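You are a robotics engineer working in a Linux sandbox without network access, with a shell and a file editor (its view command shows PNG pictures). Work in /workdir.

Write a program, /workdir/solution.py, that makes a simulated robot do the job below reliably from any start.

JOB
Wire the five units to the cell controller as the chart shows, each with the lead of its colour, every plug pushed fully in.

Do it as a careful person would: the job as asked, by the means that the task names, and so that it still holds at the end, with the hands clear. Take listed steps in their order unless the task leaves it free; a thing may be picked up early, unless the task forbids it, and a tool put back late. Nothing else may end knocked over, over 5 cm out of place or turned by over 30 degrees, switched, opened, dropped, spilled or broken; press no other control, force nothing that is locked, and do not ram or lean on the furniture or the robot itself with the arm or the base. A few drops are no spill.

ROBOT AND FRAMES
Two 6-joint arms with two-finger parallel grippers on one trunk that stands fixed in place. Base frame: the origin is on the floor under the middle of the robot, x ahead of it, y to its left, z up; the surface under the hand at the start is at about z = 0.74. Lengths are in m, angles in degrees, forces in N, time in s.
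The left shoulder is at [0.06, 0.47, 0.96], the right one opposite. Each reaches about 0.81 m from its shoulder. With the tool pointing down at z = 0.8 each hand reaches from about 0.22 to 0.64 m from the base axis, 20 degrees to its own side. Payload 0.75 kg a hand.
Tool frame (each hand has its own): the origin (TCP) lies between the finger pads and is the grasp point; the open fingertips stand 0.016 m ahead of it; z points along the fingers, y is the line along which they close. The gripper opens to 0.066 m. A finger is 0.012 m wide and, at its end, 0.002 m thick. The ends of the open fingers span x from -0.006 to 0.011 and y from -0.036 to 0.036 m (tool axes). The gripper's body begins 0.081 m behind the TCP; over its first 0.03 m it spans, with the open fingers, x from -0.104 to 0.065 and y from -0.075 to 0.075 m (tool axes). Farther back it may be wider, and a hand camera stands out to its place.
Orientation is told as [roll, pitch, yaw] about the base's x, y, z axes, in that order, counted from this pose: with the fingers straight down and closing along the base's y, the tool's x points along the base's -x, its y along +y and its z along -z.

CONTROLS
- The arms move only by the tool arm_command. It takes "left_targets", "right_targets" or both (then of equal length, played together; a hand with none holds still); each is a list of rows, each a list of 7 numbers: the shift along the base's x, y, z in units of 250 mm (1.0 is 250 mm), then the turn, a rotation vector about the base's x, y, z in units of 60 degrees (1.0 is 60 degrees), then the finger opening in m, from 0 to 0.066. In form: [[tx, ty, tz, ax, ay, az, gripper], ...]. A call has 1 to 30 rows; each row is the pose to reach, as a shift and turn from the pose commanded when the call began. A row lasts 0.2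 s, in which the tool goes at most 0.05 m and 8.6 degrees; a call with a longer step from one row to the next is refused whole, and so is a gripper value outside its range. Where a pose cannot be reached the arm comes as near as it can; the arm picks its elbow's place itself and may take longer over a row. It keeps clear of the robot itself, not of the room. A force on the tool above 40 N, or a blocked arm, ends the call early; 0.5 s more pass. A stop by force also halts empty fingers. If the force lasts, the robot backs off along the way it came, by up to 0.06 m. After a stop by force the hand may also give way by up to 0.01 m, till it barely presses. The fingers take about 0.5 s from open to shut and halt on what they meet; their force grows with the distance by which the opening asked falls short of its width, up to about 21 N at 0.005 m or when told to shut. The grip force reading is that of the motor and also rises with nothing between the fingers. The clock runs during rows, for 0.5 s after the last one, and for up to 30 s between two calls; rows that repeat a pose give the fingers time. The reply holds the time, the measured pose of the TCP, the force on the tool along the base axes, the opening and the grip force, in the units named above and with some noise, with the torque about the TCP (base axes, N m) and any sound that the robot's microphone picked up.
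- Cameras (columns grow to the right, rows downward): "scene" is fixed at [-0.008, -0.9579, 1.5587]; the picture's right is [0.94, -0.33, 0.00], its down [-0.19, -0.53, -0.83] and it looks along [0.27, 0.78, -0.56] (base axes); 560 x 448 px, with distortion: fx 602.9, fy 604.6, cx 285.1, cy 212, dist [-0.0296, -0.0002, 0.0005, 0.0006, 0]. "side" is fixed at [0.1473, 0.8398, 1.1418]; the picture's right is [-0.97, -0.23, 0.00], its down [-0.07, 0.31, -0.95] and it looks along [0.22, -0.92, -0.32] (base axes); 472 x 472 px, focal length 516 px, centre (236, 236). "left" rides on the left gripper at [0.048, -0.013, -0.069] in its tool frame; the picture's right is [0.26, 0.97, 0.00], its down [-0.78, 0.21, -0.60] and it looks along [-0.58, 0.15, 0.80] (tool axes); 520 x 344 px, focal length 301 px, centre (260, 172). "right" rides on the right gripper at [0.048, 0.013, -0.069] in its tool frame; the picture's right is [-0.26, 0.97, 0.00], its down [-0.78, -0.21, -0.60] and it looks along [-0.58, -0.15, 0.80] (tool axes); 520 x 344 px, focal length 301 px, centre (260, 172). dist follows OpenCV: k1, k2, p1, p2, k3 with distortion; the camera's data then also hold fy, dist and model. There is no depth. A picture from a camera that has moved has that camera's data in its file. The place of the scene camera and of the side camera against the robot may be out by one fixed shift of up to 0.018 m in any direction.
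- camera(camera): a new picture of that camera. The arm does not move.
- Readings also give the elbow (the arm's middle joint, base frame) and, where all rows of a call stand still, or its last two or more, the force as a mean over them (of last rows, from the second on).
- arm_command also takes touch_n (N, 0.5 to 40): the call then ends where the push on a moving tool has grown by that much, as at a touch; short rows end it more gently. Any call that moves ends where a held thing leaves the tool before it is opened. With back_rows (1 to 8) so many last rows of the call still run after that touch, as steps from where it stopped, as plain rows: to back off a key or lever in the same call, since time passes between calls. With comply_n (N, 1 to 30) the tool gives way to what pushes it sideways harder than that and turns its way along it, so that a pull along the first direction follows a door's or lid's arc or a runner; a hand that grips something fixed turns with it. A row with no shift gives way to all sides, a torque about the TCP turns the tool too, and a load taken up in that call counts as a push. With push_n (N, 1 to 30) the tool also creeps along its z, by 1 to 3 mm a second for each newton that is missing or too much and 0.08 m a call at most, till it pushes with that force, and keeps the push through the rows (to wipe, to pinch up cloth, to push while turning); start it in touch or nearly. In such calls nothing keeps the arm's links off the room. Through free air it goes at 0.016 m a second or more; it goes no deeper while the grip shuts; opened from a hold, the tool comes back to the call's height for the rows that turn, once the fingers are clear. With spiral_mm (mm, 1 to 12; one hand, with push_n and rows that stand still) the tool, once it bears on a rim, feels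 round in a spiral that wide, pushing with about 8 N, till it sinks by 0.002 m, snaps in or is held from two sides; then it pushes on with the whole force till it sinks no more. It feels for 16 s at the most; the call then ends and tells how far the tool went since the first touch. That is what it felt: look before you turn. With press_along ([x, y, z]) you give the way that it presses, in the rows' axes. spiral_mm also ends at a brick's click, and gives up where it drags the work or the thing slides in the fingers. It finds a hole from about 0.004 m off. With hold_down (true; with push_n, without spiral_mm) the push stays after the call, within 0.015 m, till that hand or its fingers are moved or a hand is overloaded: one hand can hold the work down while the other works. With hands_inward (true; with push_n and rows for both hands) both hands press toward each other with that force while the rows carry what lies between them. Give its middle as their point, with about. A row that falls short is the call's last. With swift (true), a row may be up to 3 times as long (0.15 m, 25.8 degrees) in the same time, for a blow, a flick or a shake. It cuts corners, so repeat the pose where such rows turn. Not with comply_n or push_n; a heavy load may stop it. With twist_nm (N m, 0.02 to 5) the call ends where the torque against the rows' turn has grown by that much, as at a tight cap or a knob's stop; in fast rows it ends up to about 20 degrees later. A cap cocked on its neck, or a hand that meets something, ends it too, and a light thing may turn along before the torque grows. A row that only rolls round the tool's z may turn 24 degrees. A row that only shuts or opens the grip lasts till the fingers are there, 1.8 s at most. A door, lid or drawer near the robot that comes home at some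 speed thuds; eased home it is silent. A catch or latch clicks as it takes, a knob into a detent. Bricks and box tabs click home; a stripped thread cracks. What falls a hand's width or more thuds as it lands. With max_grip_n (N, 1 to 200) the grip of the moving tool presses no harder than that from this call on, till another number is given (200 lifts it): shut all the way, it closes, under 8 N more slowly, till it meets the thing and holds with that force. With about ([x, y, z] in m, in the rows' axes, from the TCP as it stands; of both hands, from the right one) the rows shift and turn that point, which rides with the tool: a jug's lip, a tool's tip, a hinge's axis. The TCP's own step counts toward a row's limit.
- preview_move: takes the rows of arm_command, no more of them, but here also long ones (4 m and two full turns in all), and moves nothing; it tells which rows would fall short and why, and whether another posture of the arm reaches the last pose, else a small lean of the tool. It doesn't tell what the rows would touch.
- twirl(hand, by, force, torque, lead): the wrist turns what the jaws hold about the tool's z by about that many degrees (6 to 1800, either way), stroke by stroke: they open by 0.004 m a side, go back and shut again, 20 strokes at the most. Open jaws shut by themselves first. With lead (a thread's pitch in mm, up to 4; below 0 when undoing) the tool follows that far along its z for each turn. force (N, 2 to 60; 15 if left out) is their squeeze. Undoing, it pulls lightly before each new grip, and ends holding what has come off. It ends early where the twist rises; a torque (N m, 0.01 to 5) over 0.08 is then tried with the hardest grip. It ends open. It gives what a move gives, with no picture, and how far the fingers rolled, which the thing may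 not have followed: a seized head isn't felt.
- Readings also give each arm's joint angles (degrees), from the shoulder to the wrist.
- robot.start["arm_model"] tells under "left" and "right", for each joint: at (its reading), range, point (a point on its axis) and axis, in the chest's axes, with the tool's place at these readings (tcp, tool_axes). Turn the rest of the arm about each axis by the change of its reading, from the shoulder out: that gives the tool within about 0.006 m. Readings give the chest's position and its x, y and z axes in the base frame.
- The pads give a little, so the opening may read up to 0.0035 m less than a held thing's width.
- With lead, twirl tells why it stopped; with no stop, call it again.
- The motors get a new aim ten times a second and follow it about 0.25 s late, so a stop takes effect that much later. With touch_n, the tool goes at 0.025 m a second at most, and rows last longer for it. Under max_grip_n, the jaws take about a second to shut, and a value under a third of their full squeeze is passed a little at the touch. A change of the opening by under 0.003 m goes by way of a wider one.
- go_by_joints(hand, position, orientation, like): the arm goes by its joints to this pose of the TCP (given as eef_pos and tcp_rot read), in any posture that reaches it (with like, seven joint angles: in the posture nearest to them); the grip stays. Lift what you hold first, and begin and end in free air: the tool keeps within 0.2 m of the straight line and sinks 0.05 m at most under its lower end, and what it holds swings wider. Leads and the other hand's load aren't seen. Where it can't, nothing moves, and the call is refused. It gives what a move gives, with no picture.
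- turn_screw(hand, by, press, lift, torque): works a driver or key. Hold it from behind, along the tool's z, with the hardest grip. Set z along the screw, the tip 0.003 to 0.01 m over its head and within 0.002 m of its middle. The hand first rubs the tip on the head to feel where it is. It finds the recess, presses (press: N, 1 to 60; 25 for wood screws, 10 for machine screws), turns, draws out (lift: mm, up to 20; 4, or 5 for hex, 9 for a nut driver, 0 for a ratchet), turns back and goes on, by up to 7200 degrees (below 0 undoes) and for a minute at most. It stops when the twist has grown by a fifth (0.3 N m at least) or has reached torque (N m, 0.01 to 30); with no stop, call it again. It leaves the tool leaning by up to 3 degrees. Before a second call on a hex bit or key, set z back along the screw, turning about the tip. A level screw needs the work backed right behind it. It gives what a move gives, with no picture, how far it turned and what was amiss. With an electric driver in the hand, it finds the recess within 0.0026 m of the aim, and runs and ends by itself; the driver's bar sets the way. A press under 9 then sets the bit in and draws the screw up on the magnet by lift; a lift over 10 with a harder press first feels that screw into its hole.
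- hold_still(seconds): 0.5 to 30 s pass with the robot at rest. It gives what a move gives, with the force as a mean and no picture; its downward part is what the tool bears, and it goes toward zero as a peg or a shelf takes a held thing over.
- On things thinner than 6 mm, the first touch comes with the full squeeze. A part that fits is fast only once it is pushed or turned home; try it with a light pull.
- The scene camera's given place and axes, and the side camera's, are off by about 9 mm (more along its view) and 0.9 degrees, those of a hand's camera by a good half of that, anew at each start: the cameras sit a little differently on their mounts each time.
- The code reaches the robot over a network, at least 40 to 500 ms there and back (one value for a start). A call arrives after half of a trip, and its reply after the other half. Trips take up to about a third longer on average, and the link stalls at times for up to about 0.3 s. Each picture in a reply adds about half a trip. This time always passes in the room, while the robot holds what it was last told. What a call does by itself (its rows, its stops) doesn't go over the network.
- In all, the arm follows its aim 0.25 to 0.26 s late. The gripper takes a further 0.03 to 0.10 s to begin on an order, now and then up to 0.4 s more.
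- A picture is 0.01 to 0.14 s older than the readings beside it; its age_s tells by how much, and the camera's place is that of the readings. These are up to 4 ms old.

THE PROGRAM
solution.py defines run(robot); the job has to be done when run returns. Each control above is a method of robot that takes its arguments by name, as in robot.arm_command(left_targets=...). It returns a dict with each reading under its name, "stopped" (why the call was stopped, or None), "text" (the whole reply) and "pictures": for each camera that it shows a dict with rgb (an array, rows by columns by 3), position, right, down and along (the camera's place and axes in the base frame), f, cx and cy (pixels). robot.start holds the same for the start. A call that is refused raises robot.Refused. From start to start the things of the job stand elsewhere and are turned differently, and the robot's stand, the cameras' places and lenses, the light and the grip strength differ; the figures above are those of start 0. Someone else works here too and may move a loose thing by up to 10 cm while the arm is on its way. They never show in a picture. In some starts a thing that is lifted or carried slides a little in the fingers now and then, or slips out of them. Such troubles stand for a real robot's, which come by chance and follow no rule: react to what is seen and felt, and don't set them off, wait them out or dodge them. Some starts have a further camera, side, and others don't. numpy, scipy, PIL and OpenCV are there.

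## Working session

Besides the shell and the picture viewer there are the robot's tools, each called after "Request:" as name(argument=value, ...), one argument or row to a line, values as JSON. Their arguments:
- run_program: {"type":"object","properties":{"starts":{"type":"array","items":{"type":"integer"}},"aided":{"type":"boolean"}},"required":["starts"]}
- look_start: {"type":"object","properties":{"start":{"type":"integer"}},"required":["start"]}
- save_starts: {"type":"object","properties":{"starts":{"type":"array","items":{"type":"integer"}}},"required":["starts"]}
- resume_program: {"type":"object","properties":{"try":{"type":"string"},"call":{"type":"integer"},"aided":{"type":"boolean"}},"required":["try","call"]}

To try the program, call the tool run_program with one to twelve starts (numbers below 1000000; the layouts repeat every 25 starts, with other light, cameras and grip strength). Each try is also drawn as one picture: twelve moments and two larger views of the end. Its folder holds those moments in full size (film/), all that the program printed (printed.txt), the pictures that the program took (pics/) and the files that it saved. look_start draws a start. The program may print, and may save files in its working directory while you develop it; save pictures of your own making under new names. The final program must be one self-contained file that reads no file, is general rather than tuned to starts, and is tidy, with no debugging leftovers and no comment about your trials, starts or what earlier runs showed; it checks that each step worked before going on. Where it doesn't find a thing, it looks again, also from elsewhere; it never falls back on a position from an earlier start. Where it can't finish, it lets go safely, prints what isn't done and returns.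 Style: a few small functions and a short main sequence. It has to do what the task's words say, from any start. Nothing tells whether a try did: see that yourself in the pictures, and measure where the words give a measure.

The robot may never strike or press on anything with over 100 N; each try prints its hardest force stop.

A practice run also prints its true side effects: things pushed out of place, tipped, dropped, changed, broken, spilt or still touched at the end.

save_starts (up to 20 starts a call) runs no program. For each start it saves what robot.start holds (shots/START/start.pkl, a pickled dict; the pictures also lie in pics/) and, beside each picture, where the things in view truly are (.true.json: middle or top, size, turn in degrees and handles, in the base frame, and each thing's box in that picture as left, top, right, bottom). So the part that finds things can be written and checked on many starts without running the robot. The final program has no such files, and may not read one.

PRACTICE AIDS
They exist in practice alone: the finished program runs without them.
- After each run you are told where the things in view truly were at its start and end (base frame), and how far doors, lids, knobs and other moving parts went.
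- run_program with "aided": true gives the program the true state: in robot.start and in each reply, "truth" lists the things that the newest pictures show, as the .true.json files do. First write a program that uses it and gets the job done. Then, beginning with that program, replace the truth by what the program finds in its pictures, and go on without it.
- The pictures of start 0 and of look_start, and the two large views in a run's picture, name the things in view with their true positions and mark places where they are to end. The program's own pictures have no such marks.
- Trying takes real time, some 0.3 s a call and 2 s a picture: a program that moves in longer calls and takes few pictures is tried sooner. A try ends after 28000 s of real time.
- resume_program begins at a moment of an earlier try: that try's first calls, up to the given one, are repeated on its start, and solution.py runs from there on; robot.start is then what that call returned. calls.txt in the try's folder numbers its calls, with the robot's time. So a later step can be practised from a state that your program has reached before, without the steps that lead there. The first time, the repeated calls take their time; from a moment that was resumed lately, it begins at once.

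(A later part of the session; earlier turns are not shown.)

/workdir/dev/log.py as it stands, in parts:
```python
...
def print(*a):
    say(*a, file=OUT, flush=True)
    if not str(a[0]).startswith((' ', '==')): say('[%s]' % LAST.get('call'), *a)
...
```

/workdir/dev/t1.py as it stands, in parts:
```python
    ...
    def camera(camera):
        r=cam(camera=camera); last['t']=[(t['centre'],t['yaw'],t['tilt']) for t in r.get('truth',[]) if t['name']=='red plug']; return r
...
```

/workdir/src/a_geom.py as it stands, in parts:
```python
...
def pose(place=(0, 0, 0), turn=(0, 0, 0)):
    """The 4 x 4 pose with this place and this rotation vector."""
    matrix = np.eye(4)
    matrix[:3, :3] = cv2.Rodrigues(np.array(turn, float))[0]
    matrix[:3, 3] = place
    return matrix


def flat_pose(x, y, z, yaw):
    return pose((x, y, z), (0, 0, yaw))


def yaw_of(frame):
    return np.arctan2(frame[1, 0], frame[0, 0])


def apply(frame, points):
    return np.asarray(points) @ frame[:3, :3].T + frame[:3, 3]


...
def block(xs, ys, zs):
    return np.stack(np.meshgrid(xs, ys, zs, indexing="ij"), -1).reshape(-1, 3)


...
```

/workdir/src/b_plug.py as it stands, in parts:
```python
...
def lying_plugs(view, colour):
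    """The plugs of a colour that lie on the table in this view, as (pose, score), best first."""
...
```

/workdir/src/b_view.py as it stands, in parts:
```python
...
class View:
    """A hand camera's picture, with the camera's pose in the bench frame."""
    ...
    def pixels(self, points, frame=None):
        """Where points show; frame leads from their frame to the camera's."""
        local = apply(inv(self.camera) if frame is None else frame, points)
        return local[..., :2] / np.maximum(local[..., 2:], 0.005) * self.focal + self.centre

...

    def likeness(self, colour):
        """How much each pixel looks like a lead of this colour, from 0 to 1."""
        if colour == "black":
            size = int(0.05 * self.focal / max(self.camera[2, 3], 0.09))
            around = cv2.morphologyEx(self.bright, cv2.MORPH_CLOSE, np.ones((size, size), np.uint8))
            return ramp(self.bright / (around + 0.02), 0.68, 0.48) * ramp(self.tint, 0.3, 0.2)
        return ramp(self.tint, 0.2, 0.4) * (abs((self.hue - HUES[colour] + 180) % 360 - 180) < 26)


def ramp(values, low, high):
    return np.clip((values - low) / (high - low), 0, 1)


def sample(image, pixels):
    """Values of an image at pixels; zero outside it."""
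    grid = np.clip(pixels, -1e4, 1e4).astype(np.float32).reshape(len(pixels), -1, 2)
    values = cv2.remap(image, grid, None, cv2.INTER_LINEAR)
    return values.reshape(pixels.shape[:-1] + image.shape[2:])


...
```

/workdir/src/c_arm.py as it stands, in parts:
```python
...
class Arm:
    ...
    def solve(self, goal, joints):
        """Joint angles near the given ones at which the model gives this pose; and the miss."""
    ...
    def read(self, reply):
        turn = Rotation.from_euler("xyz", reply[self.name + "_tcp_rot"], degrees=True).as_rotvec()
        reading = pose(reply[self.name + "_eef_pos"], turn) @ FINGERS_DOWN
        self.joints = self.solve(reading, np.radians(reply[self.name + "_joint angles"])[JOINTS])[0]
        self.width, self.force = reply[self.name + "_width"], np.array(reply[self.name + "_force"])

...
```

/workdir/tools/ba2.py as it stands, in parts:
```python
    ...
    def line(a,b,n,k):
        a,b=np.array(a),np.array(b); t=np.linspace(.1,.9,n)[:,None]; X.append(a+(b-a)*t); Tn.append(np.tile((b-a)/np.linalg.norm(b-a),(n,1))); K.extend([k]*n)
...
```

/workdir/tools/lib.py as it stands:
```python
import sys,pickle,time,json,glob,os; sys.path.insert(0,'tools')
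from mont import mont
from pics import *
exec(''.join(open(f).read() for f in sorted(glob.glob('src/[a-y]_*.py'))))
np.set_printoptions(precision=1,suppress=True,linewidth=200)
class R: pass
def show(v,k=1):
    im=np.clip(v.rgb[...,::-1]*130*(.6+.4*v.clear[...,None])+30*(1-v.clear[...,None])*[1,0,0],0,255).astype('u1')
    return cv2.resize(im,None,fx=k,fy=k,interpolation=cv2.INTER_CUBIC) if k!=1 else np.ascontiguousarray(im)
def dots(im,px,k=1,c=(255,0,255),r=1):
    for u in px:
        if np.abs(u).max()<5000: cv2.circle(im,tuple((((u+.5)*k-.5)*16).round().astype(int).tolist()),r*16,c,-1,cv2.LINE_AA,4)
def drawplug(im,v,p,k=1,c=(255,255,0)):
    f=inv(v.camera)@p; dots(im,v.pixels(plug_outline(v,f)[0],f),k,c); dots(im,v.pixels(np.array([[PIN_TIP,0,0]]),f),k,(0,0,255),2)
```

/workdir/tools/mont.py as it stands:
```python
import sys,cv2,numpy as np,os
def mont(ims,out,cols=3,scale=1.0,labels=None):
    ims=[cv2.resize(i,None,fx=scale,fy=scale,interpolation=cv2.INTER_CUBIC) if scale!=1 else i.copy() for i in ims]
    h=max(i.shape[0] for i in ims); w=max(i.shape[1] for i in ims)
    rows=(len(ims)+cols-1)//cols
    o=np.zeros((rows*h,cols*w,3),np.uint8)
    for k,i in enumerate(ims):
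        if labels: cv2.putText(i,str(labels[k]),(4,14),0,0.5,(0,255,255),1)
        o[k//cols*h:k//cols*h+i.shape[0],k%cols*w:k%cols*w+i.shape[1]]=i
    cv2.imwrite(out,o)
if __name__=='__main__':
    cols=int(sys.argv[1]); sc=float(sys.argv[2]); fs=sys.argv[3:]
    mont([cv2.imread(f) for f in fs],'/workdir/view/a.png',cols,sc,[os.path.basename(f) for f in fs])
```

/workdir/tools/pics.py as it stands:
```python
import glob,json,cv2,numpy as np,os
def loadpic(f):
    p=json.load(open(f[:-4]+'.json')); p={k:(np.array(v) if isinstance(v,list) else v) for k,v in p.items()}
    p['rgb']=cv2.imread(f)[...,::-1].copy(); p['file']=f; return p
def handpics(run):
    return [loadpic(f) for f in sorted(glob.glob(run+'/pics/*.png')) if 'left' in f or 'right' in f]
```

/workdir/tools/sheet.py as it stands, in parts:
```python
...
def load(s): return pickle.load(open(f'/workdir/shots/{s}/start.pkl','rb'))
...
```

```bash
cd /workdir && cat runs/010*/log.txt
```

```text
go 399.0 130.0 855.1 0.3 -23.5 0.3 | 52.8 25.0 99.3 -27.1 44.8 70.7 | -0 -1 4
tinyrot 399.3 130.1 853.6 0.4 -23.6 0.2 | 52.8 25.1 99.3 -27.4 44.6 70.8 | -2 2 4
tinyrot 399.2 130.1 853.4 0.4 -23.6 0.2 | 52.8 25.1 99.3 -27.4 44.6 70.8 | -1 1 5
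tinyrot 399.2 130.1 853.2 0.4 -23.6 0.1 | 52.8 25.2 99.3 -27.4 44.6 70.8 | -2 2 4
tinyrot 399.1 130.1 853.1 0.4 -23.5 0.1 | 52.8 25.2 99.3 -27.4 44.6 70.8 | -2 2 4
tinyrot 399.0 130.0 853.3 0.4 -23.5 0.1 | 52.8 25.2 99.3 -27.4 44.6 70.8 | -2 2 3
tinyrot 398.9 130.3 852.0 0.5 -23.5 0.1 | 52.8 25.3 99.3 -27.4 44.6 70.8 | -4 7 3
tinyx 399.0 130.1 851.9 0.5 -23.5 0.1 | 52.8 25.3 99.3 -27.4 44.6 70.8 | -3 6 3
tinyx 399.0 130.0 851.9 0.5 -23.5 0.1 | 52.8 25.4 99.3 -27.4 44.6 70.8 | -4 7 2
tinyx 399.0 129.9 851.9 0.5 -23.5 0.0 | 52.8 25.4 99.2 -27.4 44.6 70.8 | -3 5 2
tinyx 399.0 129.8 851.9 0.5 -23.5 0.0 | 52.8 25.4 99.2 -27.4 44.6 70.8 | -3 6 2
tinyx 398.9 129.6 852.0 0.5 -23.5 0.0 | 52.8 25.4 99.2 -27.4 44.6 70.8 | -3 5 3
tinyx 399.0 129.5 852.0 0.5 -23.5 0.0 | 52.8 25.4 99.2 -27.4 44.6 70.8 | -3 5 2
rot.3 399.0 129.4 851.9 0.5 -23.5 0.0 | 52.8 25.4 99.2 -27.4 44.6 70.8 | -3 5 1
rot.3 399.0 129.4 851.9 0.5 -23.5 0.0 | 52.8 25.4 99.2 -27.4 44.6 70.8 | -3 4 1
rot.3 399.0 129.4 851.9 0.5 -23.5 0.0 | 52.8 25.4 99.1 -27.4 44.6 70.8 | -2 3 1
rot.3 399.0 129.3 851.8 0.5 -23.5 0.0 | 52.8 25.5 99.1 -27.4 44.6 70.8 | -2 3 2
rot.3 399.0 129.3 851.8 0.5 -23.5 0.0 | 52.8 25.5 99.1 -27.4 44.6 70.8 | -3 4 1
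rot.3 399.1 129.3 851.7 0.5 -23.5 0.0 | 52.8 25.5 99.1 -27.4 44.6 70.8 | -2 4 1
x20 416.4 131.4 850.1 0.7 -23.5 -0.3 | 50.9 27.1 96.7 -26.6 44.6 67.8 | -9 11 -1
x20 399.1 131.5 839.2 1.7 -22.7 -0.5 | 52.7 27.1 99.0 -27.5 44.4 70.8 | 10 -12 -4
x20 415.7 131.9 848.9 0.9 -23.4 -0.6 | 50.9 27.1 96.9 -26.7 44.5 67.8 | -8 10 -1
x20 398.5 133.4 838.3 1.8 -22.7 -0.5 | 52.6 27.0 99.4 -27.6 44.2 70.8 | 10 -12 -3
x20 415.4 131.5 850.2 0.8 -23.5 -0.5 | 51.0 26.9 96.9 -26.7 44.5 67.9 | -8 11 -0
x20 399.6 132.2 840.0 1.7 -22.8 -0.5 | 52.6 26.9 99.1 -27.5 44.3 70.6 | 9 -12 -4
x20 416.8 131.2 850.6 0.6 -23.6 -0.5 | 50.9 27.0 96.7 -26.7 44.4 67.8 | -9 12 1
x20 399.5 131.7 839.7 1.7 -22.8 -0.5 | 52.6 27.0 98.9 -27.5 44.4 70.7 | 9 -12 -3
x20 416.7 130.7 850.1 0.6 -23.6 -0.5 | 50.9 27.1 96.7 -26.7 44.4 67.9 | -9 10 1
x20 399.8 130.8 840.0 1.6 -22.8 -0.5 | 52.7 27.1 98.8 -27.5 44.4 70.7 | 10 -11 -3
x20r 416.5 130.2 850.2 0.4 -21.6 -0.3 | 50.3 27.4 95.4 -23.5 45.7 64.9 | -9 11 0
x20r 398.9 131.9 838.8 1.6 -22.8 -0.5 | 52.7 27.1 99.1 -27.6 44.1 70.7 | 10 -12 -4
x20r 416.8 130.7 850.8 0.4 -21.6 -0.4 | 50.2 27.4 95.5 -23.5 45.7 64.7 | -10 12 1
x20r 399.4 131.9 837.9 1.6 -22.7 -0.5 | 52.6 27.2 99.1 -27.5 44.0 70.7 | 10 -12 -4
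x20r 415.8 130.4 849.4 0.6 -21.6 -0.5 | 50.4 27.5 95.5 -23.7 45.7 65.0 | -11 11 1
x20r 398.6 131.4 837.1 1.6 -22.5 -0.3 | 52.7 27.3 99.0 -27.3 44.2 70.8 | 10 -12 -4
x20r 416.3 130.2 850.1 0.3 -21.5 -0.4 | 50.2 27.4 95.6 -23.4 45.5 64.7 | -9 11 1
x20r 398.8 131.3 838.8 1.5 -22.7 -0.6 | 52.7 27.0 99.2 -27.5 44.0 70.6 | 9 -10 -5
x20r 416.6 129.6 850.5 0.6 -21.8 -0.5 | 50.4 27.5 95.3 -23.9 45.9 65.1 | -10 11 -0
x20r 399.2 130.5 839.5 1.6 -22.6 -0.3 | 52.7 27.2 98.6 -27.3 44.6 70.7 | 10 -12 -4
x20r+zero 417.4 129.1 850.2 0.4 -21.5 -0.4 | 50.3 27.7 95.0 -23.3 45.9 64.6 | -9 12 0
x20r+zero 399.5 130.6 838.5 1.7 -22.7 -0.6 | 52.7 27.3 98.8 -27.5 44.3 70.7 | 10 -13 -5
x20r+zero 416.5 130.3 851.1 0.5 -21.5 -0.5 | 50.2 27.3 95.4 -23.4 45.8 64.5 | -9 12 0
x20r+zero 399.6 132.0 837.0 1.5 -22.8 -0.5 | 52.6 27.2 99.3 -27.6 43.7 70.9 | 10 -12 -4
x20r+zero 417.1 129.7 849.0 0.4 -21.7 -0.4 | 50.3 27.7 95.3 -23.7 45.5 64.9 | -10 11 0
x20r+zero 399.4 131.3 837.7 1.8 -22.4 -0.9 | 52.5 27.3 98.8 -27.0 44.3 69.9 | 10 -12 -4
x20r+zero 416.1 130.6 850.6 0.4 -21.5 -0.1 | 50.3 27.3 95.5 -23.3 45.8 64.9 | -8 11 0
x20r+zero 398.8 132.3 839.0 1.6 -22.7 -0.5 | 52.6 27.0 99.2 -27.4 44.2 70.6 | 10 -11 -5
x20r+zero 416.5 130.7 851.5 0.6 -21.6 -0.6 | 50.3 27.3 95.5 -23.5 45.9 64.6 | -9 11 0
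x20r+zero 398.3 131.8 839.6 1.6 -22.5 -0.5 | 52.6 26.9 99.1 -27.2 44.3 70.4 | 10 -12 -4
```

```bash
cd /workdir && cat > tools/k6.py <<'E'
exec(open('tools/lib.py').read())
f=lambda v:' '.join('%5.2f'%x for x in v)
for run in sys.argv[1:]:
    log=pickle.load(open(run+'/log.pkl','rb'))
    r=R(); r.start=log[0][1]
    for h in('left','right'):
        a=Arm(r,h); L=[]
        for tag,e in log[1:]:
            if tag!='f': continue
            q0=a.joints; a.read(e); C=np.eye(4); C[:3,3],C[:3,:3]=e['cmd'][h]
            L.append((a.solve(C,a.joints)[0]-a.joints)/DEG)
        L=np.array(L); dn,up=L[5:11],L[16:22]
        print(run[-6:],h[0],'fric',f((up.mean(0)-dn.mean(0))/2),'| slack',f((up.mean(0)+dn.mean(0))/2),'| sd',f((up.std(0,ddof=1)+dn.std(0,ddof=1))/2),'| big',f((L[[24,26,28]].mean(0)-L[[23,25,27]].mean(0))/2))
E
python tools/k6.py runs/005_start*
```

```text
start0 l fric  0.11  1.13  0.26  0.23  0.22 -0.03 | slack  0.02 -0.03 -1.43  0.51  0.83 -0.51 | sd  0.05  0.08  0.11  0.13  0.16  0.18 | big  0.05  1.10  0.32  0.36  0.36 -0.17
start0 r fric  0.18  1.07  0.32  0.20  0.32 -0.06 | slack  0.35  0.75 -0.90 -1.28  0.17  1.58 | sd  0.09  0.09  0.11  0.26  0.19  0.28 | big  0.10  1.30  0.30  0.36  0.17 -0.03
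start1 l fric  0.19  1.21  0.32  0.21  0.26  0.06 | slack -0.12 -0.11 -1.08  0.84  0.52 -0.71 | sd  0.07  0.14  0.18  0.18  0.16  0.17 | big  0.15  1.19  0.32  0.14  0.35  0.15
start1 r fric  0.15  1.15  0.21  0.22  0.18 -0.12 | slack  0.30  0.81 -0.84 -1.38  0.09  1.70 | sd  0.09  0.09  0.09  0.27  0.15  0.33 | big  0.16  1.03  0.31  0.47  0.33 -0.23
start2 l fric  0.16  1.18  0.27  0.20  0.36  0.02 | slack  0.12  0.19 -1.51  0.15  0.91 -0.03 | sd  0.07  0.07  0.15  0.23  0.15  0.29 | big  0.09  1.27  0.23  0.25  0.24  0.07
start2 r fric  0.01  1.04  0.33  0.24  0.20 -0.11 | slack  0.45  0.70 -0.93 -1.55  0.17  1.89 | sd  0.11  0.07  0.11  0.35  0.15  0.37 | big  0.06  1.16  0.33  0.48  0.33 -0.26
```

```bash
cd /workdir && python - <<'E'
import re
s=open('src/b_view.py').read()
old=s[s.index('    def likeness(self, colour):'):s.index('def ramp(')]
new='''    def likeness(self, colour):
        """How much each pixel looks like a lead of this colour, from 0 to 1."""
        size = int(0.04 * self.focal / max(self.camera[2, 3], 0.09))
        if colour == "black":
            around = cv2.morphologyEx(self.bright, cv2.MORPH_CLOSE, np.ones((size, size), np.uint8))
            return ramp(self.bright / (around + 0.02), 0.72, 0.52) * ramp(self.tint, 0.3, 0.2)
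        chroma = self.tint * (self.bright + 0.1) * (abs((self.hue - HUES[colour] + 180) % 360 - 180) < 26)
        peak = cv2.dilate(chroma, np.ones((size // 4, size // 4), np.uint8))
        return ramp(chroma / (peak + 0.01), 0.3, 0.55) * ramp(self.tint, 0.12, 0.22)


'''
open('src/b_view.py','w').write(s.replace(old,new))
E
cat > tools/t3.py <<'E'
exec(open('tools/lib.py').read())
out=pickle.load(open('view/views.pkl','rb')); S={c:[] for c in COLOURS}; ims=[]; lab=[]
for (s,h),(d,x) in out.items():
    v=View.__new__(View); v.__dict__=d; t=time.time()
    tr=[q for q in json.load(open(f'shots/{s}/pics/000_{h}.true.json'))['things'] if 'plug' in q['name']]
    im=show(v); txt=''
    for c in COLOURS:
        T=[q for q in tr if q['name'].startswith(c)]; hit=set()
        for p,sc in lying_plugs(v,c):
            drawplug(im,v,p); b=flat_pose(*x[:4])@p
            q=min(T,key=lambda q:norm(b[:2,3]-q['centre'][:2])) if T else None
            dy=(yaw_of(b)/DEG-q['yaw']-90+180)%360-180 if q else 0
            if q and norm(b[:2,3]-q['centre'][:2])<.03 and abs(dy)<20: S[c].append(sc); hit.add(id(q))
            else: txt+=' FALSE %s %.2f dy %d'%(c,sc,dy)
        for q in T:
            if id(q) not in hit and 'box' in q:
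                l,tp,r,b=q['box']
                if l>2 and tp>2 and r<517 and v.clear[tp:b,l:r].min()>.9: txt+=' MISS '+c; cv2.rectangle(im,(l,tp),(r,b),(255,0,255))
    if txt: print(s,h[0],len(v.seen),txt); ims.append(im); lab.append(f'{s}{h}')
for c in S: print(c,len(S[c]),np.percentile(S[c],[0,10,50,100]).round(2).tolist())
if ims: mont(ims[:12],'view/a.png',3,1,lab)
E
time python tools/t3.py
```

```text
1 l 4  FALSE black 0.73 dy -174
2 r 6  FALSE green 0.48 dy 168
4 l 4  FALSE blue 0.50 dy 156
4 r 5  FALSE green 0.50 dy -156
5 r 3  FALSE red 0.81 dy -4 FALSE red 0.58 dy -4
7 l 4  FALSE blue 0.49 dy -176
7 r 5  FALSE green 0.51 dy 153
12 l 4  FALSE blue 0.50 dy -162
12 r 5  FALSE green 0.47 dy -153
13 r 4  FALSE green 0.49 dy 148
14 r 4  FALSE green 0.47 dy 178
17 l 3  FALSE red 0.58 dy -1 MISS red FALSE yellow 0.52 dy -1 MISS yellow
17 r 6  FALSE green 0.49 dy -145
18 l 5  FALSE blue 0.47 dy 154
19 l 4  FALSE blue 0.50 dy -178
19 r 5  FALSE green 0.47 dy 161
23 l 4  FALSE blue 0.51 dy 150
24 r 4  FALSE green 0.52 dy -151
red 62 [0.53, 0.61, 0.74, 0.82]
yellow 65 [0.49, 0.63, 0.71, 0.84]
green 46 [0.47, 0.57, 0.62, 0.81]
blue 42 [0.45, 0.61, 0.73, 0.82]
black 56 [0.47, 0.65, 0.84, 0.88]
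real	1m14.924s
user	1m11.432s
sys	0m1.017s
```

View /workdir/view/a.png

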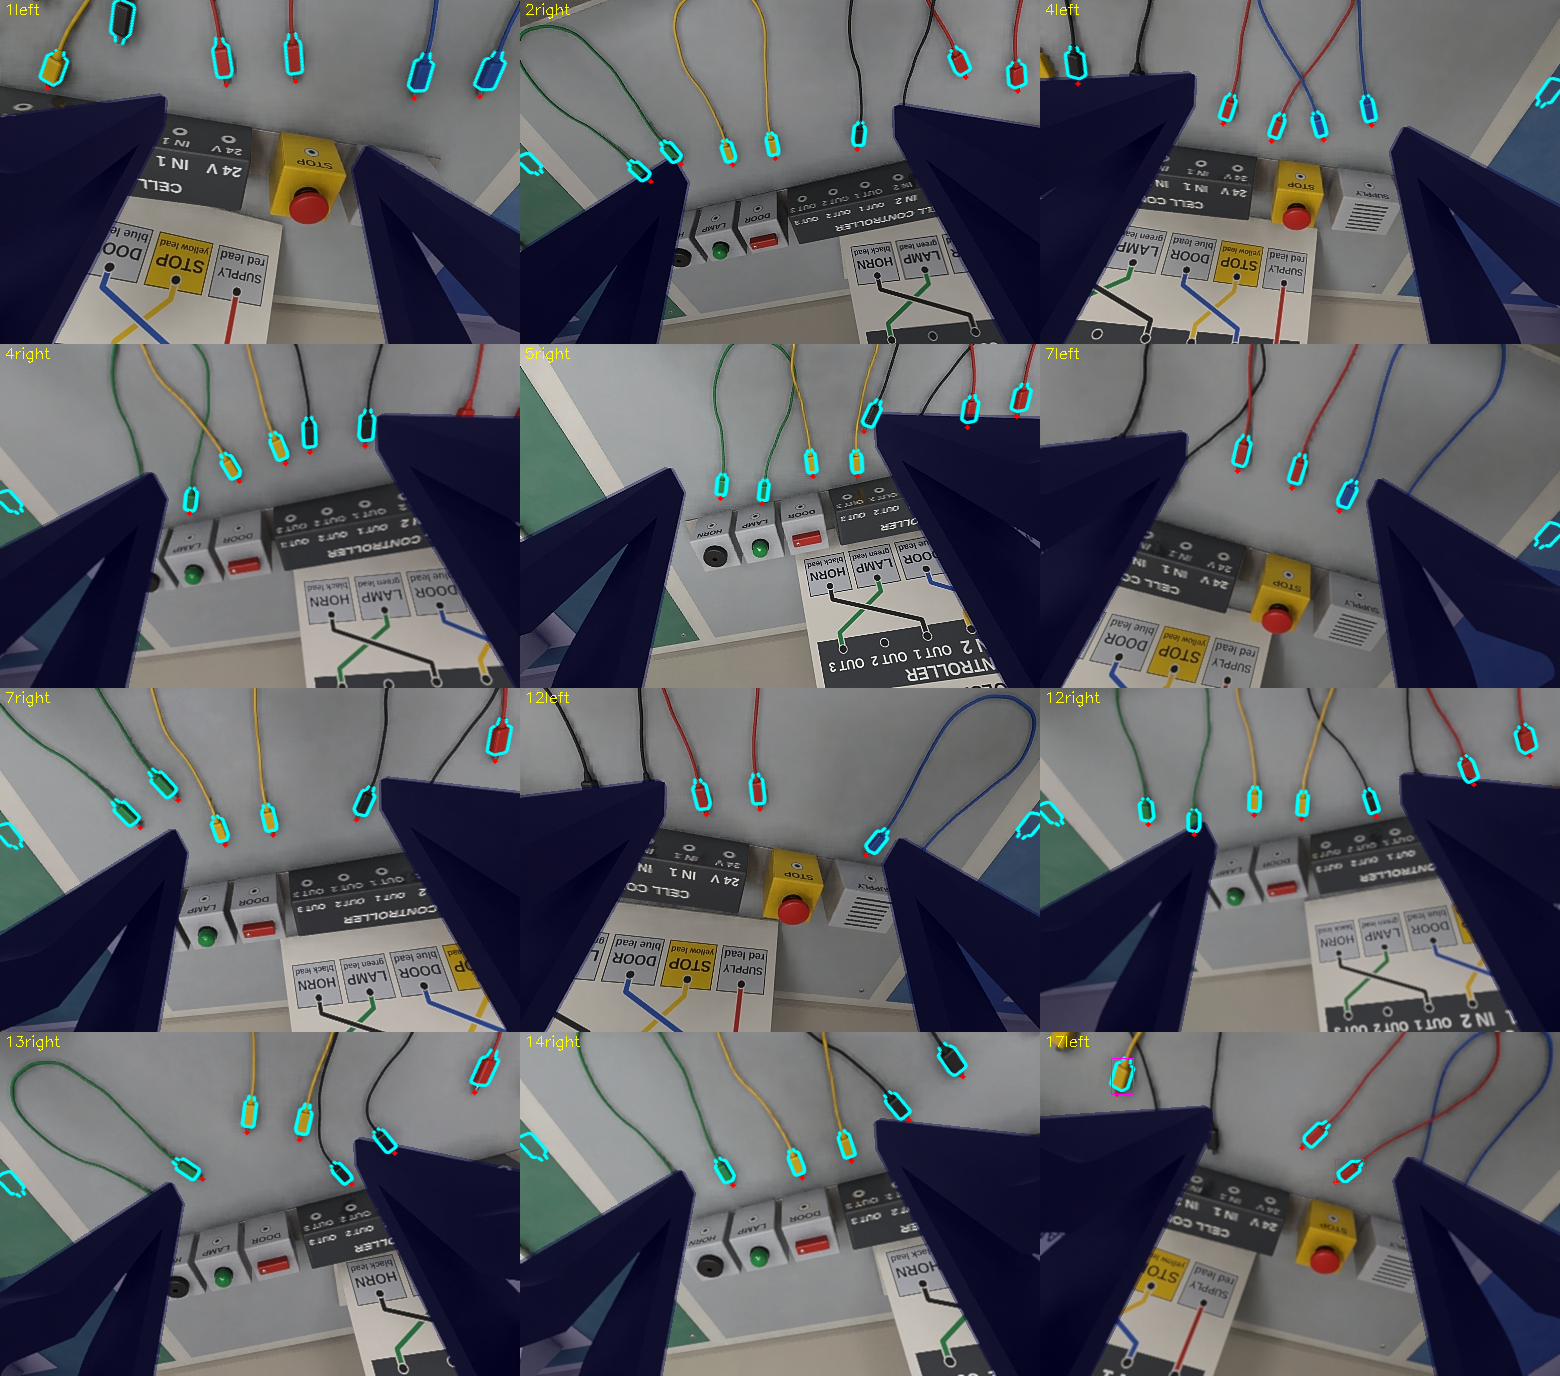

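```bash
cd /workdir && python - <<'E'
exec(open('tools/lib.py').read())
for s in (0,3,12):
    t=json.load(open(f'shots/{s}/pics/000_scene.true.json'))
    print([q for q in t['things'] if 'chart' in q['name']])
out=pickle.load(open('view/views.pkl','rb'))
ims=[]
for key in [(3,'left'),(4,'left'),(5,'right'),(4,'right'),(12,'left'),(7,'right')]:
    d,x=out[key]; v=View.__new__(View); v.__dict__=d
    q=[q for q in json.load(open(f'shots/{key[0]}/pics/000_scene.true.json'))['things'] if 'chart' in q['name']][0]
    C=inv(flat_pose(*x[:4]))@flat_pose(*q['centre'],(q['yaw']+90)*DEG); print(key,gap(C,np.eye(4))*np.r_[[1000]*3,[57.3]*3])
    lean=22*DEG
    F=C@pose((-0.045,0,0),(0,lean,0))
    P=block([0],np.arange(.25,-.25,-.001),np.arange(.17,-.17,-.001))
    px=v.pixels(apply(F,P)).reshape(500,340,2).transpose(1,0,2)
    im=np.clip(sample(v.rgb,np.ascontiguousarray(px))[...,::-1]*150,0,255).astype('u1')
    for k in range(0,500,50): cv2.line(im,(k,0),(k,8),(0,0,255))
    for k in range(20,340,50): cv2.line(im,(0,k),(8,k),(0,0,255))
    ims.append(im)
mont(ims,'view/a.png',3,1)
E
```

```text
[{'name': 'wiring chart', 'centre': [0.722, -0.021, 0.873], 'size': [0.42, 0.193, 0.265], 'yaw': -94.0, 'tilt': 0, 'foot_top_z': [0.74, 1.005], 'box': [379, 79, 557, 291]}]
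[]
[]Traceback (most recent call last):
  File "<stdin>", line 9, in <module>
IndexError: list index out of range
```

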